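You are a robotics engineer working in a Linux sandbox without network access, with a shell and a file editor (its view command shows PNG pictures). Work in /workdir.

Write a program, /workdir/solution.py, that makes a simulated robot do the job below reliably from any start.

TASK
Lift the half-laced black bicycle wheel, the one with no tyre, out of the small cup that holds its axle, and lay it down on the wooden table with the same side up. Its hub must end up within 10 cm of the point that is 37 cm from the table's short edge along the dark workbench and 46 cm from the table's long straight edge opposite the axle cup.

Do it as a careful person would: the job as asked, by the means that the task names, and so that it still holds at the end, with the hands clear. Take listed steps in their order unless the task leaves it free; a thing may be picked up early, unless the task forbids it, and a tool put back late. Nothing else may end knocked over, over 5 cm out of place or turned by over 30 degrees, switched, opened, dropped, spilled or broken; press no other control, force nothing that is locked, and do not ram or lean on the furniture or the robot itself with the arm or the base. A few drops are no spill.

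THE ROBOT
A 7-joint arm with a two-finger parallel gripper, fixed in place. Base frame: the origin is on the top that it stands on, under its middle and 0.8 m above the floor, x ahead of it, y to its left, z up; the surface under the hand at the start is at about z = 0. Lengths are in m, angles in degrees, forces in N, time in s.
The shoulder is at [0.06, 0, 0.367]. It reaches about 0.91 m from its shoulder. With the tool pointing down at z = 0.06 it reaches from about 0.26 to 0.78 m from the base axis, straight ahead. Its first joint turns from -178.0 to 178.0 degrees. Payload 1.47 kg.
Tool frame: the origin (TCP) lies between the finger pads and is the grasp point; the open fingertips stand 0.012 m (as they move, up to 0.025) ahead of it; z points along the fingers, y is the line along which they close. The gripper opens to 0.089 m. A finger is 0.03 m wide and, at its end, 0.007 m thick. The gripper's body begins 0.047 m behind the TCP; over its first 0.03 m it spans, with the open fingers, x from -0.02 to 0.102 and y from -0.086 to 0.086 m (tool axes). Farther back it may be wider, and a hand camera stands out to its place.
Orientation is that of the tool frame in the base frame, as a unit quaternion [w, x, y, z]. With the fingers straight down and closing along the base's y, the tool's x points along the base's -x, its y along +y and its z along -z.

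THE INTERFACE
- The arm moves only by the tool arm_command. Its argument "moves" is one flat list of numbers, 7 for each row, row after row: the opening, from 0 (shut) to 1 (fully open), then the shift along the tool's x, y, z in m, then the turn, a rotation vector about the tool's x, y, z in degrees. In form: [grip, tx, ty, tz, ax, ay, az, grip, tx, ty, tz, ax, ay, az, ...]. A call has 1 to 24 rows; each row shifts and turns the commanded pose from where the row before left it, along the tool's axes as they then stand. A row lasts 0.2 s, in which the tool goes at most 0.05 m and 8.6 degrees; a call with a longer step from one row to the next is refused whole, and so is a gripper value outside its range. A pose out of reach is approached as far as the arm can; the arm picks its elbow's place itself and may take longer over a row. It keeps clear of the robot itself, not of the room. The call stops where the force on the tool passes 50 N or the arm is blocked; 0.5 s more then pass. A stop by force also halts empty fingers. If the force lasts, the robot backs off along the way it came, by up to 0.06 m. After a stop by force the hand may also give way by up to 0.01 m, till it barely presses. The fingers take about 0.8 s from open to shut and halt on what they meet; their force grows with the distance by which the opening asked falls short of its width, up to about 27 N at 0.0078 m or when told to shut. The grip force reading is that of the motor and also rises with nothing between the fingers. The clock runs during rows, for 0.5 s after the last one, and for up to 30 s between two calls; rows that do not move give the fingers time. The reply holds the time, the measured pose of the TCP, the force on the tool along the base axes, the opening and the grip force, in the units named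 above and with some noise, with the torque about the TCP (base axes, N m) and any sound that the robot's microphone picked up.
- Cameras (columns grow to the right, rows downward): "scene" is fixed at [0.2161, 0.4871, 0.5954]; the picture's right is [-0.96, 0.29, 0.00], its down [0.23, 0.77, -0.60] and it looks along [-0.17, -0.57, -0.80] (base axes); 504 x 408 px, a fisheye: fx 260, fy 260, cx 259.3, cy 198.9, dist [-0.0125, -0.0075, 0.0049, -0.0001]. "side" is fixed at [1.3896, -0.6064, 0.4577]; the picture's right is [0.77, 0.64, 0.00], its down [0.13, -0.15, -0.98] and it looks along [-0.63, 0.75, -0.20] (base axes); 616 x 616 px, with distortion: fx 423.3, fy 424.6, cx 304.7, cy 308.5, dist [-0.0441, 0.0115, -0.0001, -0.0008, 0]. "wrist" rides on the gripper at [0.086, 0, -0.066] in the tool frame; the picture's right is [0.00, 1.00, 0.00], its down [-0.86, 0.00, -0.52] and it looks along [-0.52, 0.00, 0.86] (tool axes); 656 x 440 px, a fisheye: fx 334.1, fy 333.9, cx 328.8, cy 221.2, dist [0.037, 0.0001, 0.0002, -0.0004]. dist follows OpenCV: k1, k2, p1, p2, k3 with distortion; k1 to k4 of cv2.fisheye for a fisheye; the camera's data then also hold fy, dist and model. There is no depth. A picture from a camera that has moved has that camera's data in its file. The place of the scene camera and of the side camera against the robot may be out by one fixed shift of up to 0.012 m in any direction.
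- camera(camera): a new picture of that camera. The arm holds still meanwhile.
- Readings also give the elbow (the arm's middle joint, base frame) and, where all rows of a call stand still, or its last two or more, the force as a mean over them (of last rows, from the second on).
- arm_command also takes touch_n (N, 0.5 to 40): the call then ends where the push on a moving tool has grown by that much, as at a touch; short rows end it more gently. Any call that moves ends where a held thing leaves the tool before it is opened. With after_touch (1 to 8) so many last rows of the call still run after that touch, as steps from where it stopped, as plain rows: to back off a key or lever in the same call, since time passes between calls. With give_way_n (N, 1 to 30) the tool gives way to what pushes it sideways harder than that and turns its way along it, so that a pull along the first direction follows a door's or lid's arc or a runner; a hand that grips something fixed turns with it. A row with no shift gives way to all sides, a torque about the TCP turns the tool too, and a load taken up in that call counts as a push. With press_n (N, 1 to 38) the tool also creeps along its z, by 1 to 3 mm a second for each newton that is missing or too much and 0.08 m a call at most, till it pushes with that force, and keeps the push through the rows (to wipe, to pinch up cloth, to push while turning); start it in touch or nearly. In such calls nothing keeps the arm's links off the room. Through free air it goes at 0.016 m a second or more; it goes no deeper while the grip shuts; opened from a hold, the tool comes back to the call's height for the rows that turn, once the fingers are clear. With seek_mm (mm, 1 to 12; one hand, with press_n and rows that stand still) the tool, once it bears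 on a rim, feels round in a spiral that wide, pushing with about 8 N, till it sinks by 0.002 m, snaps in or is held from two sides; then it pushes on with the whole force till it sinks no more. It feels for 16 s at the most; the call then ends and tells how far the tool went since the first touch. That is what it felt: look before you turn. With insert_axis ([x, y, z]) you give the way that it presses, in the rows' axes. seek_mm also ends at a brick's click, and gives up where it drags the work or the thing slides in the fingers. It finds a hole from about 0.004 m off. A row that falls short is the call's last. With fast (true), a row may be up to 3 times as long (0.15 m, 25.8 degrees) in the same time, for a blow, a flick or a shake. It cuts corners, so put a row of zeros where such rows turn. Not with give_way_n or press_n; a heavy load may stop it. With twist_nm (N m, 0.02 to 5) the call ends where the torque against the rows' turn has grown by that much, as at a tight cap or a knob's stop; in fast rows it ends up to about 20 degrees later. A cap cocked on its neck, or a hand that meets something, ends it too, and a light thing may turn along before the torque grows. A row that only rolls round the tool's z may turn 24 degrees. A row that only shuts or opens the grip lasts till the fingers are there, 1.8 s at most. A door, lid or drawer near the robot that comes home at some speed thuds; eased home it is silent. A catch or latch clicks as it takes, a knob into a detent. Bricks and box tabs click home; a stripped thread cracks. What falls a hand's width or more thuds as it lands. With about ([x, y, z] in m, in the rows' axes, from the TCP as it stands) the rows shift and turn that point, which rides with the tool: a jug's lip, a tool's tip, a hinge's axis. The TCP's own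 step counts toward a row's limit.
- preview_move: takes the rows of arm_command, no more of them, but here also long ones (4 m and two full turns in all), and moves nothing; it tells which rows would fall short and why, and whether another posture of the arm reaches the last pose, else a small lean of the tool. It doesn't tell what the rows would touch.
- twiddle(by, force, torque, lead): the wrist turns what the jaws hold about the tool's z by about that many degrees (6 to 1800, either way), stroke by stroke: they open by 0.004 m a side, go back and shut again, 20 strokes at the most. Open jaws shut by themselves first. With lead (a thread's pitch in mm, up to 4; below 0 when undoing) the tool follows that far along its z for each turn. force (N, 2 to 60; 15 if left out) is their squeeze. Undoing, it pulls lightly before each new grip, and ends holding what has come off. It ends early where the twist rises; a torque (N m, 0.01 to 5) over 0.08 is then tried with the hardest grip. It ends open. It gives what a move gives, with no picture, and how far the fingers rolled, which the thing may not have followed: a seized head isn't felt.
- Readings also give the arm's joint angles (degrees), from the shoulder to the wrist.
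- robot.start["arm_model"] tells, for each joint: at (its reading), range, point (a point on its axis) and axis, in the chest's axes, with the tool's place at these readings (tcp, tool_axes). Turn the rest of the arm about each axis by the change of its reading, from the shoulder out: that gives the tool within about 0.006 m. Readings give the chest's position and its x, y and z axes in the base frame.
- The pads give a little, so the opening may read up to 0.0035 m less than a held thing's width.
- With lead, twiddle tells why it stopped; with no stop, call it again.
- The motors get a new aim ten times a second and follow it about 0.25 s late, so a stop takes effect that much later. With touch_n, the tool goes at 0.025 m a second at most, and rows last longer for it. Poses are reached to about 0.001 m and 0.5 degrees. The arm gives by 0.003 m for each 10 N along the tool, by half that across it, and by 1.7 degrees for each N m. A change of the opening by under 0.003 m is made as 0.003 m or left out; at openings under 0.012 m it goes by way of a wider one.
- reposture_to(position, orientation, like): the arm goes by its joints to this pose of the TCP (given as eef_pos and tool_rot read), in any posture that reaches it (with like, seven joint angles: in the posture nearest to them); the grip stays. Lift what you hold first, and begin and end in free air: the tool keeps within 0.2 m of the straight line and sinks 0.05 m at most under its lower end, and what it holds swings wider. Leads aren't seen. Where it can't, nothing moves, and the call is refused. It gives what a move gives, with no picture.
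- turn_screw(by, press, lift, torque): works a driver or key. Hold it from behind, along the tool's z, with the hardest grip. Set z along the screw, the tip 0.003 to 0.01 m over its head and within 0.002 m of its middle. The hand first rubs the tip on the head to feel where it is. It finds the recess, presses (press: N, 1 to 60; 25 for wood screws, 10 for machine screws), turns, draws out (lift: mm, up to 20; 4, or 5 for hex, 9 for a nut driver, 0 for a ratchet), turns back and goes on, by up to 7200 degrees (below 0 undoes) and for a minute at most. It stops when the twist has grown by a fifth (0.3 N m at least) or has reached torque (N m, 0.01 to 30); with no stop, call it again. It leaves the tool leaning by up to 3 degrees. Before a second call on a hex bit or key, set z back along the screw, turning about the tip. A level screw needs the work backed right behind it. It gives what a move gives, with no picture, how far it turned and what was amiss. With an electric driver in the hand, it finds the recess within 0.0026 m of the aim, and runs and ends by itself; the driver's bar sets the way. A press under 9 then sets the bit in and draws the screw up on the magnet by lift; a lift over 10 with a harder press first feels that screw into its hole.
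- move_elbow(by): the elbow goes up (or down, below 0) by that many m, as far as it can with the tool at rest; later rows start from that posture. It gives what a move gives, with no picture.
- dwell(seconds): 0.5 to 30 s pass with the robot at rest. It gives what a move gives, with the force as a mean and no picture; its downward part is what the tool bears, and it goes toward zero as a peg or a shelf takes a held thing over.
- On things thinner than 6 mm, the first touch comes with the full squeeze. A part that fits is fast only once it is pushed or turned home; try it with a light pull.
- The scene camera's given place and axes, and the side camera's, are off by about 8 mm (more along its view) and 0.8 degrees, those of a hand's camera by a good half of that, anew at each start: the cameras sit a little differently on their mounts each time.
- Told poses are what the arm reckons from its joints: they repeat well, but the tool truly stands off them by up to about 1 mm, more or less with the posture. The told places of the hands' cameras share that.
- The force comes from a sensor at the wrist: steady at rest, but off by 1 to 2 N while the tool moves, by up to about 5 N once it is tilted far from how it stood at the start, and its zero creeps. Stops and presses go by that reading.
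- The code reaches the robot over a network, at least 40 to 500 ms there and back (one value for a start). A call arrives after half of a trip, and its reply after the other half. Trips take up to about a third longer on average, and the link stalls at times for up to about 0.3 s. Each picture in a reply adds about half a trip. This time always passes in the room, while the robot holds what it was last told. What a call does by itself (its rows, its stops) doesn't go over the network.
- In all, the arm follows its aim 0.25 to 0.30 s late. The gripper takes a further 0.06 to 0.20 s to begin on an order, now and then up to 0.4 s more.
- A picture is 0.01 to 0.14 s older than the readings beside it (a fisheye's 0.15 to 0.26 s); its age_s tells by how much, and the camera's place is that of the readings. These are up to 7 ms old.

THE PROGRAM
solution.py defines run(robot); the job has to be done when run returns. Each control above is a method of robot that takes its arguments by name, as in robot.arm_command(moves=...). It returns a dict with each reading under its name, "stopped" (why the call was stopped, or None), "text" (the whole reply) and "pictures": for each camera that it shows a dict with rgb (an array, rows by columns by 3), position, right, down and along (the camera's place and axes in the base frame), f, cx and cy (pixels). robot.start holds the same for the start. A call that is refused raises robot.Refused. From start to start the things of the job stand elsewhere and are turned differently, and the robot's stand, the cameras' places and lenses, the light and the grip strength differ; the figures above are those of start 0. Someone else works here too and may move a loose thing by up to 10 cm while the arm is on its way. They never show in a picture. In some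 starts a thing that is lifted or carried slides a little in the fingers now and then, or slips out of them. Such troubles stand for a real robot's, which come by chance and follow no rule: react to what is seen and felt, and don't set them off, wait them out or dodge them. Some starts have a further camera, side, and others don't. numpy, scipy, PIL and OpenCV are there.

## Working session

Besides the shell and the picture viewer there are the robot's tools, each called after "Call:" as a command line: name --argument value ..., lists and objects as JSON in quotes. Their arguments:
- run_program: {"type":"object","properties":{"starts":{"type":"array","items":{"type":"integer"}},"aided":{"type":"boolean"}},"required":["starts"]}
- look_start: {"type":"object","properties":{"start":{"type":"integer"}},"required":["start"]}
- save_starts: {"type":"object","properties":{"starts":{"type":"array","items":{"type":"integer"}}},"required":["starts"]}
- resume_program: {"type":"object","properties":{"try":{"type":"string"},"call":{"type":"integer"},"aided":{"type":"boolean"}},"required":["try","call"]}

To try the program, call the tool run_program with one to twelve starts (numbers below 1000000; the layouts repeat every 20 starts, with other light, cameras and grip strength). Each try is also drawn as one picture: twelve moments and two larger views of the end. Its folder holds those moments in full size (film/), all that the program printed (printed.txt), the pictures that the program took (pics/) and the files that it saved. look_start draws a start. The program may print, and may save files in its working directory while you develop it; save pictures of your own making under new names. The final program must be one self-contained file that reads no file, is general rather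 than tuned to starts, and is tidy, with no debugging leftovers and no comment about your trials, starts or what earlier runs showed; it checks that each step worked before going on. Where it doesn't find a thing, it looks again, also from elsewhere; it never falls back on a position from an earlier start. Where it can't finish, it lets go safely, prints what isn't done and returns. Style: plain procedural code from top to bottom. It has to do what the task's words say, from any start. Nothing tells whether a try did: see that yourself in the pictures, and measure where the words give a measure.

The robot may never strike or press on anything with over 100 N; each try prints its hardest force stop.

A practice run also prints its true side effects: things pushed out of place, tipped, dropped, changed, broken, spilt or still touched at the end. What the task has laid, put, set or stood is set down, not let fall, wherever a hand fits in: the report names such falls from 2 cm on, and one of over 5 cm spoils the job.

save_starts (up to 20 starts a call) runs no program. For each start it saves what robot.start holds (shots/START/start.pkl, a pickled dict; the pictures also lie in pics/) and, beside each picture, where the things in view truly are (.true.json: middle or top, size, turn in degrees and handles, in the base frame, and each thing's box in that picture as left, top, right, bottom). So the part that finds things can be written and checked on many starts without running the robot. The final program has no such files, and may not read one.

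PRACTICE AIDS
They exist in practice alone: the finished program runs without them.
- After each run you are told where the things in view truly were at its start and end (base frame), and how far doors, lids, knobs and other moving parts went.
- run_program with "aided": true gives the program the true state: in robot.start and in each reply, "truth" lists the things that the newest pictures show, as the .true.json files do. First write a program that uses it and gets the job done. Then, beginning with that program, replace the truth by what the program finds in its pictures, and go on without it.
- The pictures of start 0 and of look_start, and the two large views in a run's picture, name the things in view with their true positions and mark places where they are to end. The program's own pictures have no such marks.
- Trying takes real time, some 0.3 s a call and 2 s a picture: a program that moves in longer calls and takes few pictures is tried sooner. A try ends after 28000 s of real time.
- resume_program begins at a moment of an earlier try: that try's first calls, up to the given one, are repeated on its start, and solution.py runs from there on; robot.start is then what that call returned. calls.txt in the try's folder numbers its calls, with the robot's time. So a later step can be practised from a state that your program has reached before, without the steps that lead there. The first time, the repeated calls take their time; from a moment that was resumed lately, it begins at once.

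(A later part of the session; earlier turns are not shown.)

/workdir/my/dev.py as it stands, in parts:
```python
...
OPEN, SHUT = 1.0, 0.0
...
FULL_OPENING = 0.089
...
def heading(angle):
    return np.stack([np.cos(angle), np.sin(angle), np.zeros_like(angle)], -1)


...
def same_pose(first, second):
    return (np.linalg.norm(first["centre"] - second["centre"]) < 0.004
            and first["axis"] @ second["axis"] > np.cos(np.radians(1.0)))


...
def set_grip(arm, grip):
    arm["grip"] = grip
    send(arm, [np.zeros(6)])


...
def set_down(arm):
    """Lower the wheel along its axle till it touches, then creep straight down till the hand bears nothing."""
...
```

View /workdir/runs/011_start54/film.png

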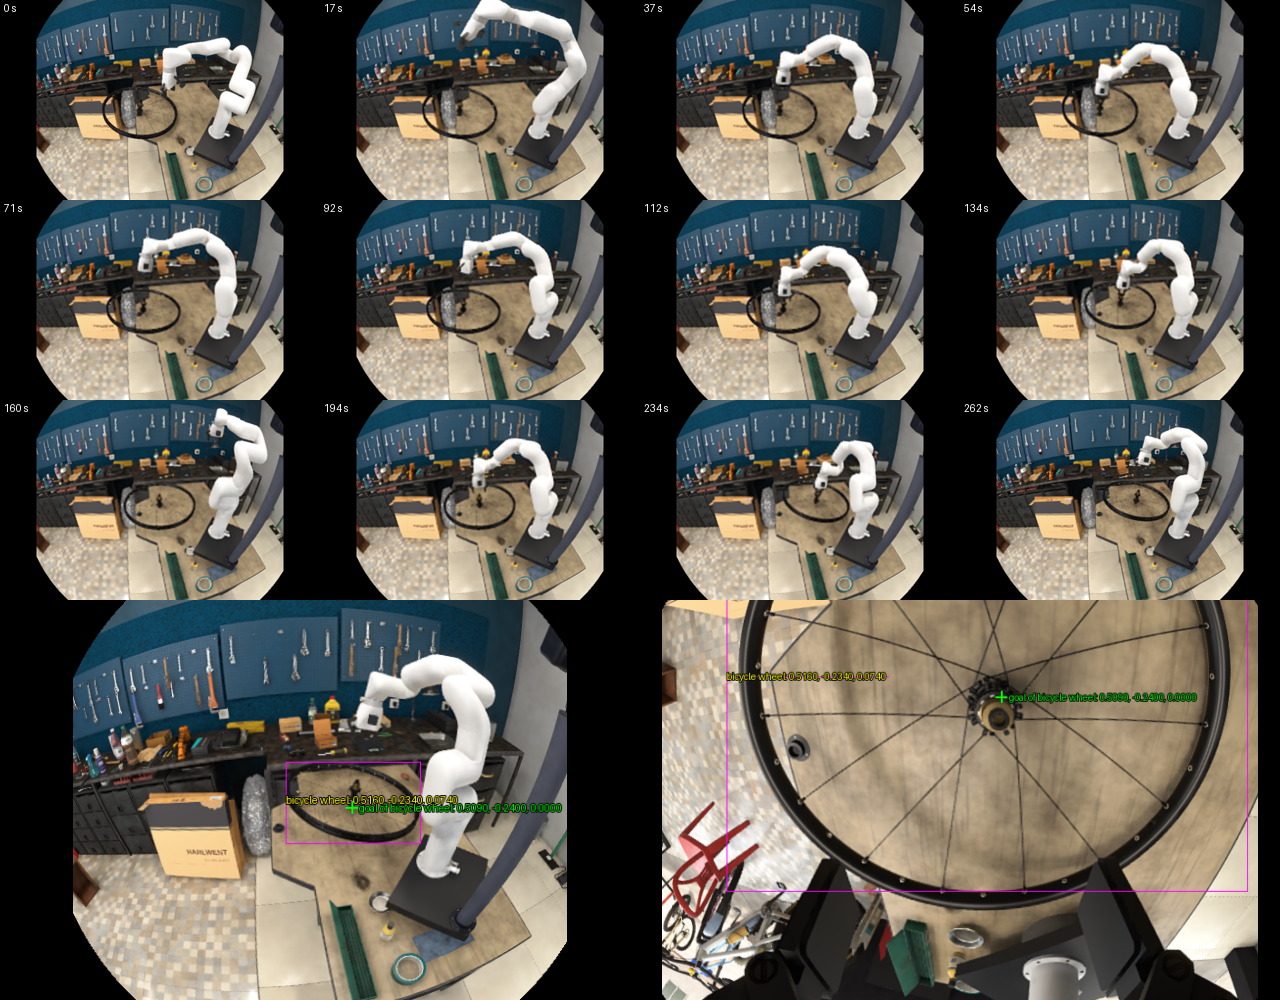

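```bash
cd /workdir && cp my/dev.py solution.py && cat >> solution.py <<'EOF'


_fit, _table, _shows, _holds = fit_rim, find_table, shows_rim, holds_freehub
_n = {"fit": 0, "table": 0, "shows": 0, "holds": 0}
def fit_rim(*a, **k):
    _n["fit"] += 1
    return None if _n["fit"] == 1 else _fit(*a, **k)
def find_table(*a):
    _n["table"] += 1
    return None if _n["table"] == 1 else _table(*a)
def shows_rim(view, wheel, mount):
    _n["shows"] += 1
    if _n["shows"] == 1:
        for d in (0.004, 0.008, 0.012, 0.02, 0.05):
            print("shift", d, [bool(_shows(view, dict(wheel, centre=wheel["centre"] + d * heading(np.radians(a))), mount)) for a in range(0, 360, 45)])
        return False
    return _shows(view, wheel, mount)
def holds_freehub(arm):
    _n["holds"] += 1
    if _n["holds"] == 4:
        raise RuntimeError("test")
    return _holds(arm)
EOF
```

```text
(no output)
```

Call:
run_program --starts '[16,14,7,18]' --aided true

```text
start 16: the program ran to its end; ended at 176 s after 95 calls; force stops 0; side effects: none; picture: runs/012_start16/film.png
truly, at the start (base frame, m): bicycle wheel middle [0.69, 0.221, 0.077], turned -64.0 degrees; lacing table top [0.262, 0.007, 0.0], turned -45.0 degrees; spoke key middle [0.342, -0.455, 0.004], turned -45.0 degrees
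truly, at the end (base frame, m): bicycle wheel middle [0.576, 0.02, 0.074], turned -65.0 degrees; lacing table top [0.262, 0.007, 0.0], turned -45.0 degrees
shift 0.004 [True, False, True, True, True, True, True, True]
shift 0.008 [False, False, False, True, False, False, False, True]
shift 0.012 [False, False, False, False, False, False, False, False]
shift 0.02 [False, False, False, False, False, False, False, False]
shift 0.05 [False, False, False, False, False, False, False, False]
The wheel is not at its place yet; looking for it again.
Not done: the wheel is not known to lie at its place, because test.

start 14: the program ran to its end; ended at 158 s after 97 calls; force stops 0; side effects: none; picture: runs/012_start14/film.png
truly, at the start (base frame, m): bicycle wheel middle [0.69, 0.079, 0.077], turned -64.0 degrees; lacing table top [0.262, -0.134, 0.0], turned -45.0 degrees
truly, at the end (base frame, m): bicycle wheel middle [0.576, -0.12, 0.074], turned -65.0 degrees; lacing table top [0.262, -0.134, 0.0], turned -45.0 degrees
shift 0.004 [True, True, True, True, True, True, True, True]
shift 0.008 [False, False, False, True, False, False, False, True]
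shift 0.012 [False, False, False, True, False, False, False, False]
shift 0.02 [False, False, False, False, False, False, False, False]
shift 0.05 [False, False, False, False, False, False, False, False]
The wheel is not at its place yet; looking for it again.
Not done: the wheel is not known to lie at its place, because test.

start 7: the program ran to its end; ended at 205 s after 126 calls; force stops 0; side effects: none; picture: runs/012_start7/film.png
truly, at the start (base frame, m): bicycle wheel middle [0.619, 0.15, 0.077], turned -64.0 degrees; lacing table top [0.191, -0.064, 0.0], turned -45.0 degrees
truly, at the end (base frame, m): bicycle wheel middle [0.601, 0.106, 0.074], turned -64.0 degrees; lacing table top [0.191, -0.064, 0.0], turned -45.0 degrees
shift 0.004 [True, True, True, True, True, True, True, True]
shift 0.008 [False, False, False, True, False, False, False, True]
shift 0.012 [False, False, False, True, False, False, False, True]
shift 0.02 [False, False, False, False, False, False, False, False]
shift 0.05 [False, False, False, False, False, False, False, False]
The wheel is not at its place yet; looking for it again.
The wheel is not at its place yet; looking for it again.
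Not done: the wheel is not known to lie at its place, because test.

start 18: the program ran to its end; ended at 188 s after 95 calls; force stops 0; side effects: none; picture: runs/012_start18/film.png
truly, at the start (base frame, m): bicycle wheel middle [0.761, 0.15, 0.077], turned -64.0 degrees; lacing table top [0.332, -0.064, 0.0], turned -45.0 degrees
truly, at the end (base frame, m): bicycle wheel middle [0.646, -0.049, 0.074], turned -65.0 degrees; lacing table top [0.332, -0.064, 0.0], turned -45.0 degrees
shift 0.004 [True, True, True, True, True, True, True, True]
shift 0.008 [False, False, False, True, False, False, False, True]
shift 0.012 [False, False, False, False, False, False, False, True]
shift 0.02 [False, False, False, False, False, False, False, False]
shift 0.05 [False, False, False, False, False, False, False, False]
The wheel is not at its place yet; looking for it again.
Not done: the wheel is not known to lie at its place, because test.
```

```bash
cd /workdir && grep -v DBG my/dev.py > solution.py && python -c "import solution" && python -m pyflakes solution.py 2>&1 | head; awk 'length>120' solution.py; sed -n '1,50p;160,225p;295,560p' solution.py
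```

```text
python3.13: No module named pyflakes
"""Lift the bicycle wheel out of its axle cup and lay it on the table, same side up.

The wrist camera finds the rim and the table's edges. The hand takes the hub by
its brass freehub body, carries the wheel low over the table and sets it down by feel.
"""
import cv2
import numpy as np
from scipy.ndimage import map_coordinates, maximum_filter
from scipy.optimize import least_squares
from scipy.spatial.transform import Rotation

UP = np.array([0.0, 0.0, 1.0])
OPEN, SHUT = 1.0, 0.0

# The task.
FROM_SHORT_EDGE = 0.37
FROM_LONG_EDGE = 0.46
ACCEPTED_MISS = 0.075               # the task allows 0.10; the rest is left for measuring errors
ATTEMPTS = 10

# The wheel. Lengths along the axle count upward from the middle of the rim.
RIM_OUTER = 0.3175
RIM_MID = 0.308
RIM_SECTION = np.array([[RIM_OUTER, 0.0143], [0.3035, 0.0143], [0.2985, 0.005],
                        [0.2985, -0.005], [0.3035, -0.0143], [RIM_OUTER, -0.0143]])
AXLE_END = 0.074
GRASP_POINT = 0.059                 # the top of the freehub body; the pads then stay clear of the flange
FREEHUB_RADIUS = 0.0165
FREEHUB_WIDTHS = (0.028, 0.039)     # openings that the gripper may read on it
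MOST_SLIDE = 0.008
LEAST_WEIGHT = 5.0
REST_HEIGHT = 0.076                 # of the middle, when the wheel rests on its axle's end and its rim
REST_TILT = np.radians(11.0)
LIFT = 0.03                         # clears the cup and flat tools

# The robot.
SHOULDER = np.array([0.06, 0.0, 0.0])
BASE_PLATE = np.array([[-0.20, -0.135], [0.145, 0.25]])
CAMERA_TILT = np.radians(31.0)
MOUNT_SPREAD = np.array([0.002, 0.002, 0.003, 0.004, 0.004, 0.004])
FULL_OPENING = 0.089
SURVEY_POSES = [[(-60, 0.48), (-20, 0.48), (20, 0.48)],         # bearing in degrees, reach
                [(40, 0.40), (0, 0.60), (-40, 0.58), (-90, 0.42)]]

# The top-down map of the table.
CELL = 0.005
MAP_ORIGIN = np.array([-0.5, -1.0, 0.0])
MAP_POINTS = MAP_ORIGIN + CELL * np.stack(np.meshgrid(np.arange(400), np.arange(400), [0]), -1)[:, :, 0]


    strong = step[rows, peak] > 8 + 0.1 * profile[rows, peak]
    found = visible & strong & (peak > 0) & (peak < step.shape[1] - 1)
    return {"pixels": pixels[rows, peak + 2], "offsets": offsets[peak + 2], "normals": normals,
            "found": found, "visible": visible}


def fit_rim(views, centre, axis, mount, calibrate=False):
    """The wheel's middle and axis from the rim's outlines, or None where they don't fit.

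    With calibrate, the camera's mount is fitted too, which takes views from several sides.
    """
    def unpack(x):
        return x[:3], unit(np.append(x[3:5], 1.0)), x[5:] if calibrate else mount

    def misfit(x, edges):
        gaps = [((rim_outline(view, *unpack(x))[0] - edge["pixels"]) * edge["normals"]).sum(1)[edge["found"]]
                for view, edge in zip(views, edges)]
        return np.concatenate(gaps)

    def cost(x, edges, scale):
        gaps = misfit(x, edges)
        terms = np.sign(gaps) * np.sqrt(np.log1p((gaps / scale) ** 2))
        if calibrate:
            return np.concatenate([terms, x[5:] / MOUNT_SPREAD, [(x[2] - REST_HEIGHT) / 0.0007]])
        return terms

    x = np.concatenate([centre, axis[:2] / axis[2], mount if calibrate else []])
    for window in (14, 10, 6, 4, 3):
        edges = [rim_edges(view, *unpack(x), window) for view in views]
        if sum(edge["found"].sum() for edge in edges) < 40:
            return None
        x = least_squares(cost, x, args=(edges, window / 3), x_scale=0.01, max_nfev=20).x
    centre, axis, mount = unpack(x)
    agreeing = (np.abs(misfit(x, edges)) < 2).sum() / sum(edge["visible"].sum() for edge in edges)
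    if agreeing < 0.55 or abs(centre[2] - REST_HEIGHT) > 0.04 or axis[2] < np.cos(np.radians(25)):
        return None
    return {"centre": centre, "axis": axis, "mount": mount}


def shows_rim(view, wheel, mount):
    """Whether the picture has the rim's outlines where the wheel's pose puts them."""
    edges = rim_edges(view, wheel["centre"], wheel["axis"], mount, 8)
    close = edges["found"] & (np.abs(edges["offsets"]) < 3)
    return close.sum() > max(20, 0.55 * edges["visible"].sum())


def same_pose(first, second):
    return (np.linalg.norm(first["centre"] - second["centre"]) < 0.004
            and first["axis"] @ second["axis"] > np.cos(np.radians(1.0)))


def slide_in_fingers(view, reading, mount):
    """How far the top of the brass freehub body lies beyond the TCP: the step from the black cap to brass."""
    position, axes = tool_pose(reading)
    depths = np.arange(-0.02, 0.04, 0.001)
    facing = np.stack(np.meshgrid([FREEHUB_RADIUS], np.linspace(-0.007, 0.007, 9), depths), -1)[:, 0]
    red_over_blue = view["rgb"][..., 0].astype(float) - view["rgb"][..., 2]
    brass = sample(red_over_blue, project(view, position + facing @ axes.T, mount)).mean(0)
    step = np.convolve(brass, np.repeat([1, -1], 8), "valid")
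    return depths[step.argmax() + 8]


# ---------------------------------------------------------------- finding the table

def map_table(views, mount):
    """Top-down maps of warmth (log red over blue) and log brightness; NaN where no picture shows them."""
               | (np.abs(brightness - np.nanmedian(read_map(brightness, wood))) > 0.6))
    cluttered = maximum_filter(strange, 9).astype(float)
    changes = np.radians(np.arange(-75, 76, 15))
    leans = bearing(table["to_long"]) + changes
    low_arcs = spot + RIM_MID * heading(leans[:, None] + np.radians(np.arange(-36, 37, 2)))
    clutter = np.nan_to_num(read_map(cluttered, low_arcs), nan=1.0).mean(1)
    return leans[np.argmin(clutter + 0.03 * np.abs(changes))]


# ---------------------------------------------------------------- moving

def send(arm, rows, **options):
    """Run rows at the present grip; tell whether all of them ran."""
    for first in range(0, len(rows), 24):
        moves = [float(value) for row in rows[first:first + 24] for value in (arm["grip"], *row)]
        arm["reading"] = arm["robot"].arm_command(moves=moves, **options)
        if arm["reading"]["stopped"]:
            return False
    return True


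def move(arm, position, axes=None, step=0.04, degrees=8.0, **options):
    """Go straight to a pose, by at most step and degrees a row; tell whether nothing stopped the move."""
    start, start_axes = tool_pose(arm["reading"])
    rotation = np.zeros(3) if axes is None else Rotation.from_matrix(start_axes.T @ axes).as_rotvec()
    count = int(max(np.linalg.norm(position - start) / step, np.degrees(np.linalg.norm(rotation)) / degrees)) + 1
    rows = [[*((position - start) / count) @ start_axes @ turn(rotation * i / count), *np.degrees(rotation / count)]
            for i in range(count)]
    return send(arm, rows, **options)


def reach(arm, position, axes):
    """Move through free air, and check the arrival."""
    for _ in range(2):
        if not move(arm, position, axes):
            break
        arrived, arrived_axes = tool_pose(arm["reading"])
        if np.linalg.norm(arrived - position) < 0.01 and np.trace(arrived_axes.T @ axes) > 2.99:
            return
    raise RuntimeError(f"the arm did not get to {np.round(position, 2)}")


def set_grip(arm, grip):
    arm["grip"] = grip
    send(arm, [np.zeros(6)])


def steady_force(arm):
    arm["reading"] = arm["robot"].dwell(seconds=0.5)
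    return np.array(arm["reading"]["force"], float)


def weigh(arm):
    """The downward and the sideways load on the hand, in N."""
    load = steady_force(arm) - arm["empty_force"]
    return -load[2], np.linalg.norm(load[:2])


def look(arm, wait=0.5):
    arm["reading"] = arm["robot"].dwell(seconds=wait)
    return make_view(arm["reading"], arm["robot"].camera(camera="wrist")["pictures"]["wrist"])


def rise(arm, height):
    position, _ = tool_pose(arm["reading"])
    if position[2] < height and not move(arm, np.append(position[:2], height)):
        raise RuntimeError("the hand was stopped on its way up")


def survey(arm, poses):
    """Pictures straight down from high over the table, with the wrist joint in the middle of its range."""
    rise(arm, 0.40)
    views = []
    for degrees, distance in poses:
        outward = heading(np.radians(degrees))
        position = SHOULDER + distance * outward + 0.62 * UP
        axes = tool_axes(np.sin(CAMERA_TILT) * outward - np.cos(CAMERA_TILT) * UP, outward)
        if views:
            reach(arm, position, axes)
        else:
            arm["reading"] = arm["robot"].reposture_to(
                position=position.tolist(), orientation=np.roll(Rotation.from_matrix(axes).as_quat(), 1).tolist(),
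                like=[degrees, 0, 0, 90, 0, 60, 0])
            if arm["reading"]["stopped"]:
                raise RuntimeError("the arm was stopped on its way to look at the table")
        views.append(look(arm))
    return views


def hover(arm, wheel, roll, height):
    """Hold the hand on the axle's line, its camera side turned by roll from the outward direction."""
    centre, axis = wheel["centre"], wheel["axis"]
    outward = bearing(centre - SHOULDER)
    now = bearing(tool_pose(arm["reading"])[1][:, 0]) - outward
    across_middle = np.sin(now) * np.sin(roll) < 0
    for angle in [0.0, roll] if across_middle else [roll]:
        reach(arm, centre + (AXLE_END + height) * axis, tool_axes(-axis, heading(outward + angle)))


# ---------------------------------------------------------------- the steps of the job

def find_wheel(arm, calibrate=False):
    """Find the wheel from high up, then measure it from two opposite sides over its axle."""
    views = []
    for poses in SURVEY_POSES:
        views += survey(arm, poses)
        wheel = fit_rim(views, *search_rim(views, arm["mount"]), arm["mount"], calibrate)
        if wheel is None:
            continue
        close_views = []
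        for roll in (np.pi / 2, -np.pi / 2):
            hover(arm, wheel, roll, 0.18)
            close_views.append(look(arm))
        wheel = fit_rim(views + close_views, wheel["centre"], wheel["axis"], wheel["mount"], calibrate)
        if wheel is not None:
            arm["mount"] = wheel["mount"]
            return wheel, views
        views = []
    raise RuntimeError("the wheel was not found")


def holds_freehub(arm):
    """Whether the opening and the picture both tell that the pads lie on the freehub body."""
    if not FREEHUB_WIDTHS[0] < arm["reading"]["opening"] < FREEHUB_WIDTHS[1]:
        return False
    view = look(arm)
    return slide_in_fingers(view, arm["reading"], arm["mount"]) < MOST_SLIDE


def grasp(arm, wheel, lean):
    """Take the freehub body from above; tell whether the fingers have it.

    They close along the lean that the wheel is to have, so that it cannot swing between the pads.
    """
    outward = bearing(wheel["centre"] - SHOULDER)
    hover(arm, wheel, (lean - outward) % np.pi - np.pi / 2, 0.11)
    if not shows_rim(look(arm), wheel, arm["mount"]):
        return False
    axes = tool_axes(-wheel["axis"], tool_pose(arm["reading"])[1][:, 0])
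    reach(arm, wheel["centre"] + (AXLE_END + 0.03) * wheel["axis"], axes)
    if not move(arm, wheel["centre"] + GRASP_POINT * wheel["axis"], axes, step=0.005, touch_n=5):
        return False
    arm["empty_force"] = steady_force(arm)
    set_grip(arm, SHUT)
    return holds_freehub(arm)


def carry(arm, spot, lean):
    """Draw the wheel up along its axle and bring it over the spot; tell whether it hangs there, held well."""
    position, axes = tool_pose(arm["reading"])
    move(arm, position - LIFT * axes[:, 2], step=0.005)
    end = spot + REST_HEIGHT * UP + (GRASP_POINT + LIFT) * leaning(lean)
    end_axes = tool_axes(-leaning(lean), axes[:, 0])
    for _ in range(15):
        weight, push = weigh(arm)
        if weight < LEAST_WEIGHT or push > 4 or not holds_freehub(arm):
            return False
        position, axes = tool_pose(arm["reading"])
        distance = np.linalg.norm(end - position)
        if distance < 0.005:
            return True
        share = min(1.0, 0.115 / distance)
        rotation = Rotation.from_matrix(axes.T @ end_axes).as_rotvec()
        move(arm, position + share * (end - position), axes @ turn(share * rotation),
             step=0.005, degrees=0.8, touch_n=6)
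    return False


def set_down(arm):
    """Lower the wheel along its axle till it touches, then creep straight down till the hand bears nothing."""
    if weigh(arm)[0] > LEAST_WEIGHT:
        position, axes = tool_pose(arm["reading"])
        way = position[2] - (REST_HEIGHT + GRASP_POINT - 0.012)
        move(arm, position + way * axes[:, 2], step=0.002, touch_n=4)
    for _ in range(20):
        weight, _ = weigh(arm)
        if weight < 1.0:
            return
        move(arm, tool_pose(arm["reading"])[0] - (0.0004 + 0.00025 * weight) * UP)
    raise RuntimeError("the table did not take the wheel's weight")


def let_go(arm):
    """Set down what is held, open and draw back along the axle.

    The fingers open only a little at first, so that they calm the nearly balanced wheel.
    """
    if arm["grip"] == SHUT:
        set_down(arm)
        if arm["reading"]["opening"] > 0.01:
            set_grip(arm, min(OPEN, (arm["reading"]["opening"] + 0.005) / FULL_OPENING))
            arm["reading"] = arm["robot"].dwell(seconds=2)
    set_grip(arm, OPEN)
    position, axes = tool_pose(arm["reading"])
    if arm["reading"]["opening"] < 0.08 or not move(arm, position - 0.06 * axes[:, 2], step=0.01):
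        raise RuntimeError("the hand did not come free of the wheel")
    rise(arm, 0.35)


def wait_for_rest(arm, wheel):
    """The wheel's pose once pictures some seconds apart agree, or None if it isn't seen there at rest."""
    calm = 0
    for _ in range(15):
        before, wheel = wheel, fit_rim([look(arm, wait=2)], wheel["centre"], wheel["axis"], arm["mount"])
        if wheel is None:
            return None
        calm = calm + 1 if same_pose(before, wheel) else 0
        if calm == 3:
            return wheel
    return None


def lies_at(wheel, goal):
    """Whether the wheel rests on its axle's end and its rim, with the hub near the goal."""
    return (np.linalg.norm((wheel["centre"] - goal)[:2]) < ACCEPTED_MISS
            and abs(wheel["centre"][2] - REST_HEIGHT) < 0.01
            and abs(np.arccos(wheel["axis"][2]) - REST_TILT) < np.radians(3))


def move_wheel(arm):
    """Do the job; give the hub's measured distance from the goal."""
    wheel, views = find_wheel(arm, calibrate=True)
    table = find_table(views, wheel["centre"], arm["mount"])
    if table is None:
        views += survey(arm, SURVEY_POSES[1])
        table = find_table(views, wheel["centre"], arm["mount"])
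    if table is None:
        raise RuntimeError("the table's edges were not found")
    spot = choose_spot(table)

    for _ in range(ATTEMPTS):
        lean = choose_lean(views, table, spot, arm["mount"])
        carried = grasp(arm, wheel, lean) and carry(arm, spot, lean)
        let_go(arm)
        if carried:
            wheel = (wait_for_rest(arm, {"centre": spot + REST_HEIGHT * UP, "axis": leaning(lean)})
                     or wait_for_rest(arm, find_wheel(arm)[0]))
            if wheel is not None and lies_at(wheel, table["goal"]):
                return np.linalg.norm((wheel["centre"] - table["goal"])[:2])
        print("The wheel is not at its place yet; looking for it again.")
        wheel, views = find_wheel(arm)
    raise RuntimeError(f"{ATTEMPTS} attempts did not bring it there")


def run(robot):
    arm = {"robot": robot, "reading": robot.start, "grip": OPEN, "mount": np.zeros(6), "empty_force": np.zeros(3)}
    try:
        miss = move_wheel(arm)
        print(f"Done: the wheel lies on the table, its hub {100 * miss:.1f} cm from the goal.")
        return
    except (RuntimeError, robot.Refused) as trouble:
        print(f"Not done: the wheel is not known to lie at its place, because {trouble}.")
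    try:
        let_go(arm)
    except (RuntimeError, robot.Refused) as trouble:
        print(f"The hand may not be clear, because {trouble}.")
```

```bash
cd /workdir && python - <<'EOF'
s=open('my/dev.py').read()
a='''    if arm["grip"] == SHUT:
        set_down(arm)
        if arm["reading"]["opening"] > 0.01:
            set_grip(arm, min(OPEN, (arm["reading"]["opening"] + 0.005) / FULL_OPENING))
            arm["reading"] = arm["robot"].dwell(seconds=2)
'''
b='''    if arm["grip"] == SHUT and arm["reading"]["opening"] > 0.005:
        set_down(arm)
        set_grip(arm, min(OPEN, (arm["reading"]["opening"] + 0.005) / FULL_OPENING))
        arm["reading"] = arm["robot"].dwell(seconds=2)
'''
assert s.count(a)==1; s=s.replace(a,b)
a='''def same_pose(first, second):
'''
b='''def same_pose(first, second):
    """Whether two poses of the wheel agree as well as single pictures can tell."""
'''
assert s.count(a)==1; s=s.replace(a,b)
a='''        print("The wheel is not at its place yet; looking for it again.")
'''
b='''        print("The wheel has not been laid at its place yet; looking for it again.")
'''
assert s.count(a)==1; s=s.replace(a,b)
open('my/dev.py','w').write(s)
EOF
cp my/dev.py solution.py && python -c "import solution"
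```

```text
(no output)
```

Call:
run_program --starts '[1060,1061,1062,1063,1064,1065,1066,1067,1068,1069,1070,1071]'

```text
start 1060: the program ran to its end; ended at 119 s after 64 calls; force stops 0; side effects: none; picture: runs/013_start1060/film.png
truly, at the start (base frame, m): bicycle wheel middle [0.69, 0.15, 0.077], turned -64.0 degrees; lacing table top [0.262, -0.064, 0.0], turned -45.0 degrees
truly, at the end (base frame, m): bicycle wheel middle [0.519, -0.166, 0.074], turned -65.0 degrees; lacing table top [0.262, -0.064, 0.0], turned -45.0 degrees
Done: the wheel lies on the table, its hub 0.9 cm from the goal.

start 1061: the program ran to its end; ended at 217 s after 134 calls; force stops 0; side effects: none; picture: runs/013_start1061/film.png
truly, at the start (base frame, m): bicycle wheel middle [0.69, 0.15, 0.077], turned -64.0 degrees; lacing table top [0.262, -0.064, 0.0], turned -45.0 degrees
truly, at the end (base frame, m): bicycle wheel middle [0.513, -0.16, 0.074], turned -65.0 degrees; lacing table top [0.262, -0.064, 0.0], turned -45.0 degrees
The wheel has not been laid at its place yet; looking for it again.
The wheel has not been laid at its place yet; looking for it again.
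Done: the wheel lies on the table, its hub 0.2 cm from the goal.

start 1062: the program ran to its end; ended at 111 s after 60 calls; force stops 0; side effects: none; picture: runs/013_start1062/film.png
truly, at the start (base frame, m): bicycle wheel middle [0.655, 0.185, 0.077], turned -64.0 degrees; lacing table top [0.226, -0.028, 0.0], turned -45.0 degrees; nipple dish middle [0.127, 0.283, 0.011], turned -45.0 degrees; bottle cap middle [0.056, 0.382, 0.089], turned -45.0 degrees; oil bottle middle [0.056, 0.382, 0.047], turned -45.0 degrees; spoke box lid middle [0.135, 0.503, 0.058], turned to 115.0 degrees (shut 0.0, open 150.0); spoke box middle [0.109, 0.477, 0.015], turned -45.0 degrees; spare spoke middle [0.099, 0.467, 0.005], turned -139.0 degrees; spare spoke middle [0.106, 0.474, 0.005], turned -139.0 degrees; spare spoke middle [0.113, 0.481, 0.005], turned -139.0 degrees; spare spoke middle [0.12, 0.488, 0.005], turned -139.0 degrees
truly, at the end (base frame, m): bicycle wheel middle [0.503, -0.112, 0.074], turned -65.0 degrees; lacing table top [0.226, -0.028, 0.0], turned -45.0 degrees
truly, parts that move: spoke box lid turns from 0 (shut) to 150 (open) degrees: 115 at the start, 115 to 115 on the way, 115 at the end
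Done: the wheel lies on the table, its hub 2.7 cm from the goal.

start 1063: the program ran to its end; ended at 110 s after 66 calls; force stops 0; side effects: none; picture: runs/013_start1063/film.png
truly, at the start (base frame, m): bicycle wheel middle [0.69, 0.15, 0.077], turned -64.0 degrees; lacing table top [0.262, -0.064, 0.0], turned -45.0 degrees
truly, at the end (base frame, m): bicycle wheel middle [0.51, -0.167, 0.074], turned -65.0 degrees; lacing table top [0.262, -0.064, 0.0], turned -45.0 degrees
Done: the wheel lies on the table, its hub 0.4 cm from the goal.

start 1064: the program ran to its end; ended at 112 s after 62 calls; force stops 0; side effects: none; picture: runs/013_start1064/film.png
truly, at the start (base frame, m): bicycle wheel middle [0.655, 0.115, 0.077], turned -64.0 degrees; lacing table top [0.226, -0.099, 0.0], turned -45.0 degrees
truly, at the end (base frame, m): bicycle wheel middle [0.501, -0.196, 0.074], turned -65.0 degrees; lacing table top [0.226, -0.099, 0.0], turned -45.0 degrees
Done: the wheel lies on the table, its hub 2.3 cm from the goal.

start 1065: the program ran to its end; ended at 118 s after 64 calls; force stops 0; side effects: none; picture: runs/013_start1065/film.png
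truly, at the start (base frame, m): bicycle wheel middle [0.69, 0.15, 0.077], turned -64.0 degrees; lacing table top [0.262, -0.064, 0.0], turned -45.0 degrees
truly, at the end (base frame, m): bicycle wheel middle [0.514, -0.162, 0.074], turned -64.0 degrees; lacing table top [0.262, -0.064, 0.0], turned -45.0 degrees
Done: the wheel lies on the table, its hub 0.4 cm from the goal.

start 1066: the program ran to its end; ended at 101 s after 64 calls; force stops 0; side effects: none; picture: runs/013_start1066/film.png
truly, at the start (base frame, m): bicycle wheel middle [0.725, 0.115, 0.077], turned -64.0 degrees; lacing table top [0.297, -0.099, 0.0], turned -45.0 degrees
truly, at the end (base frame, m): bicycle wheel middle [0.555, -0.201, 0.074], turned -65.0 degrees; lacing table top [0.297, -0.099, 0.0], turned -45.0 degrees
Done: the wheel lies on the table, its hub 0.8 cm from the goal.

start 1067: the program ran to its end; ended at 108 s after 70 calls; force stops 0; side effects: none; picture: runs/013_start1067/film.png
truly, at the start (base frame, m): bicycle wheel middle [0.619, 0.15, 0.077], turned -64.0 degrees; lacing table top [0.191, -0.064, 0.0], turned -45.0 degrees; spoke key middle [0.49, -0.579, 0.004], turned -45.0 degrees
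truly, at the end (base frame, m): bicycle wheel middle [0.497, -0.163, 0.074], turned -68.0 degrees; lacing table top [0.191, -0.064, 0.0], turned -45.0 degrees
Done: the wheel lies on the table, its hub 6.1 cm from the goal.

start 1068: the program ran to its end; ended at 101 s after 62 calls; force stops 0; side effects: none; picture: runs/013_start1068/film.png
truly, at the start (base frame, m): bicycle wheel middle [0.655, 0.185, 0.077], turned -64.0 degrees; lacing table top [0.226, -0.028, 0.0], turned -45.0 degrees; spoke key middle [0.314, -0.497, 0.004], turned -45.0 degrees
truly, at the end (base frame, m): bicycle wheel middle [0.504, -0.119, 0.074], turned -65.0 degrees; lacing table top [0.226, -0.028, 0.0], turned -45.0 degrees
Done: the wheel lies on the table, its hub 2.4 cm from the goal.

start 1069: the program ran to its end; ended at 255 s after 134 calls; force stops 0; side effects: none; picture: runs/013_start1069/film.png
truly, at the start (base frame, m): bicycle wheel middle [0.619, 0.15, 0.077], turned -64.0 degrees; lacing table top [0.191, -0.064, 0.0], turned -45.0 degrees
truly, at the end (base frame, m): bicycle wheel middle [0.486, -0.155, 0.074], turned -65.0 degrees; lacing table top [0.191, -0.064, 0.0], turned -45.0 degrees
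The wheel has not been laid at its place yet; looking for it again.
The wheel has not been laid at its place yet; looking for it again.
Done: the wheel lies on the table, its hub 4.2 cm from the goal.

start 1070: the program ran to its end; ended at 106 s after 64 calls; force stops 0; side effects: none; picture: runs/013_start1070/film.png
truly, at the start (base frame, m): bicycle wheel middle [0.69, 0.15, 0.077], turned -64.0 degrees; lacing table top [0.262, -0.064, 0.0], turned -45.0 degrees
truly, at the end (base frame, m): bicycle wheel middle [0.517, -0.164, 0.074], turned -65.0 degrees; lacing table top [0.262, -0.064, 0.0], turned -45.0 degrees
Done: the wheel lies on the table, its hub 0.9 cm from the goal.

start 1071: the program ran to its end; ended at 97 s after 62 calls; force stops 0; side effects: none; picture: runs/013_start1071/film.png
truly, at the start (base frame, m): bicycle wheel middle [0.69, 0.15, 0.077], turned -64.0 degrees; lacing table top [0.262, -0.064, 0.0], turned -45.0 degrees
truly, at the end (base frame, m): bicycle wheel middle [0.515, -0.161, 0.074], turned -65.0 degrees; lacing table top [0.262, -0.064, 0.0], turned -45.0 degrees
Done: the wheel lies on the table, its hub 0.3 cm from the goal.
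```

Call:
run_program --starts '[1072,1073,1074,1075,1076,1077,1078,1079,2360,2367,2374,2378]'

```text
start 1072: the program ran to its end; ended at 105 s after 58 calls; force stops 0; side effects: none; picture: runs/014_start1072/film.png
truly, at the start (base frame, m): bicycle wheel middle [0.655, 0.115, 0.077], turned -64.0 degrees; lacing table top [0.226, -0.099, 0.0], turned -45.0 degrees; nipple dish middle [0.127, 0.212, 0.011], turned -45.0 degrees; bottle cap middle [0.056, 0.311, 0.089], turned -45.0 degrees; oil bottle middle [0.056, 0.311, 0.047], turned -45.0 degrees; spoke box lid middle [0.135, 0.433, 0.058], turned to 115.0 degrees (shut 0.0, open 150.0)
truly, at the end (base frame, m): bicycle wheel middle [0.499, -0.193, 0.074], turned -64.0 degrees; lacing table top [0.226, -0.099, 0.0], turned -45.0 degrees
truly, parts that move: spoke box lid turns from 0 (shut) to 150 (open) degrees: 115 at the start, 115 to 115 on the way, 115 at the end
Done: the wheel lies on the table, its hub 2.3 cm from the goal.

start 1073: the program ran to its end; ended at 181 s after 99 calls; force stops 0; side effects: none; picture: runs/014_start1073/film.png
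truly, at the start (base frame, m): bicycle wheel middle [0.69, 0.15, 0.077], turned -64.0 degrees; lacing table top [0.262, -0.064, 0.0], turned -45.0 degrees
truly, at the end (base frame, m): bicycle wheel middle [0.515, -0.163, 0.074], turned -64.0 degrees; lacing table top [0.262, -0.064, 0.0], turned -45.0 degrees
The wheel has not been laid at its place yet; looking for it again.
Done: the wheel lies on the table, its hub 0.6 cm from the goal.

start 1074: the program ran to its end; ended at 102 s after 66 calls; force stops 0; side effects: none; picture: runs/014_start1074/film.png
truly, at the start (base frame, m): bicycle wheel middle [0.69, 0.079, 0.077], turned -64.0 degrees; lacing table top [0.262, -0.134, 0.0], turned -45.0 degrees
truly, at the end (base frame, m): bicycle wheel middle [0.52, -0.235, 0.074], turned -65.0 degrees; lacing table top [0.262, -0.134, 0.0], turned -45.0 degrees
Done: the wheel lies on the table, its hub 1.0 cm from the goal.

start 1075: the program ran to its end; ended at 103 s after 58 calls; force stops 0; side effects: none; picture: runs/014_start1075/film.png
truly, at the start (base frame, m): bicycle wheel middle [0.619, 0.15, 0.077], turned -64.0 degrees; lacing table top [0.191, -0.064, 0.0], turned -45.0 degrees
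truly, at the end (base frame, m): bicycle wheel middle [0.489, -0.153, 0.074], turned -65.0 degrees; lacing table top [0.191, -0.064, 0.0], turned -45.0 degrees
Done: the wheel lies on the table, its hub 4.4 cm from the goal.

start 1076: the program ran to its end; ended at 115 s after 64 calls; force stops 0; side effects: none; picture: runs/014_start1076/film.png
truly, at the start (base frame, m): bicycle wheel middle [0.69, 0.221, 0.077], turned -64.0 degrees; lacing table top [0.262, 0.007, 0.0], turned -45.0 degrees
truly, at the end (base frame, m): bicycle wheel middle [0.518, -0.094, 0.074], turned -65.0 degrees; lacing table top [0.262, 0.007, 0.0], turned -45.0 degrees
Done: the wheel lies on the table, its hub 1.0 cm from the goal.

start 1077: the program ran to its end; ended at 117 s after 64 calls; force stops 0; side effects: none; picture: runs/014_start1077/film.png
truly, at the start (base frame, m): bicycle wheel middle [0.69, 0.079, 0.077], turned -64.0 degrees; lacing table top [0.262, -0.134, 0.0], turned -45.0 degrees
truly, at the end (base frame, m): bicycle wheel middle [0.517, -0.237, 0.074], turned -65.0 degrees; lacing table top [0.262, -0.134, 0.0], turned -45.0 degrees
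Done: the wheel lies on the table, its hub 1.0 cm from the goal.

start 1078: the program ran to its end; ended at 101 s after 66 calls; force stops 0; side effects: none; picture: runs/014_start1078/film.png
truly, at the start (base frame, m): bicycle wheel middle [0.761, 0.15, 0.077], turned -64.0 degrees; lacing table top [0.332, -0.064, 0.0], turned -45.0 degrees
truly, at the end (base frame, m): bicycle wheel middle [0.583, -0.163, 0.074], turned -65.0 degrees; lacing table top [0.332, -0.064, 0.0], turned -45.0 degrees
Done: the wheel lies on the table, its hub 0.4 cm from the goal.

start 1079: the program ran to its end; ended at 120 s after 64 calls; force stops 0; side effects: none; picture: runs/014_start1079/film.png
truly, at the start (base frame, m): bicycle wheel middle [0.725, 0.115, 0.077], turned -64.0 degrees; lacing table top [0.297, -0.099, 0.0], turned -45.0 degrees
truly, at the end (base frame, m): bicycle wheel middle [0.55, -0.201, 0.074], turned -67.0 degrees; lacing table top [0.297, -0.099, 0.0], turned -45.0 degrees
Done: the wheel lies on the table, its hub 0.6 cm from the goal.

start 2360: the program ran to its end; ended at 98 s after 64 calls; force stops 0; side effects: none; picture: runs/014_start2360/film.png
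truly, at the start (base frame, m): bicycle wheel middle [0.69, 0.15, 0.077], turned -64.0 degrees; lacing table top [0.262, -0.064, 0.0], turned -45.0 degrees
truly, at the end (base frame, m): bicycle wheel middle [0.515, -0.163, 0.074], turned -64.0 degrees; lacing table top [0.262, -0.064, 0.0], turned -45.0 degrees
Done: the wheel lies on the table, its hub 0.5 cm from the goal.

start 2367: the program ran to its end; ended at 190 s after 114 calls; force stops 0; side effects: none; picture: runs/014_start2367/film.png
truly, at the start (base frame, m): bicycle wheel middle [0.619, 0.15, 0.077], turned -64.0 degrees; lacing table top [0.191, -0.064, 0.0], turned -45.0 degrees
truly, at the end (base frame, m): bicycle wheel middle [0.484, -0.152, 0.074], turned -66.0 degrees; lacing table top [0.191, -0.064, 0.0], turned -45.0 degrees
The wheel has not been laid at its place yet; looking for it again.
Done: the wheel lies on the table, its hub 2.8 cm from the goal.

start 2374: the program ran to its end; ended at 99 s after 64 calls; force stops 0; side effects: none; picture: runs/014_start2374/film.png
truly, at the start (base frame, m): bicycle wheel middle [0.69, 0.079, 0.077], turned -64.0 degrees; lacing table top [0.262, -0.134, 0.0], turned -45.0 degrees
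truly, at the end (base frame, m): bicycle wheel middle [0.516, -0.234, 0.074], turned -65.0 degrees; lacing table top [0.262, -0.134, 0.0], turned -45.0 degrees
Done: the wheel lies on the table, its hub 0.5 cm from the goal.

start 2378: the program ran to its end; ended at 155 s after 101 calls; force stops 0; side effects: none; picture: runs/014_start2378/film.png
truly, at the start (base frame, m): bicycle wheel middle [0.761, 0.15, 0.077], turned -64.0 degrees; lacing table top [0.332, -0.064, 0.0], turned -45.0 degrees; nipple dish middle [0.233, 0.247, 0.011], turned -45.0 degrees; bottle cap middle [0.163, 0.346, 0.089], turned -45.0 degrees
truly, at the end (base frame, m): bicycle wheel middle [0.589, -0.166, 0.074], turned -65.0 degrees; lacing table top [0.332, -0.064, 0.0], turned -45.0 degrees
The wheel has not been laid at its place yet; looking for it again.
Done: the wheel lies on the table, its hub 0.8 cm from the goal.
```

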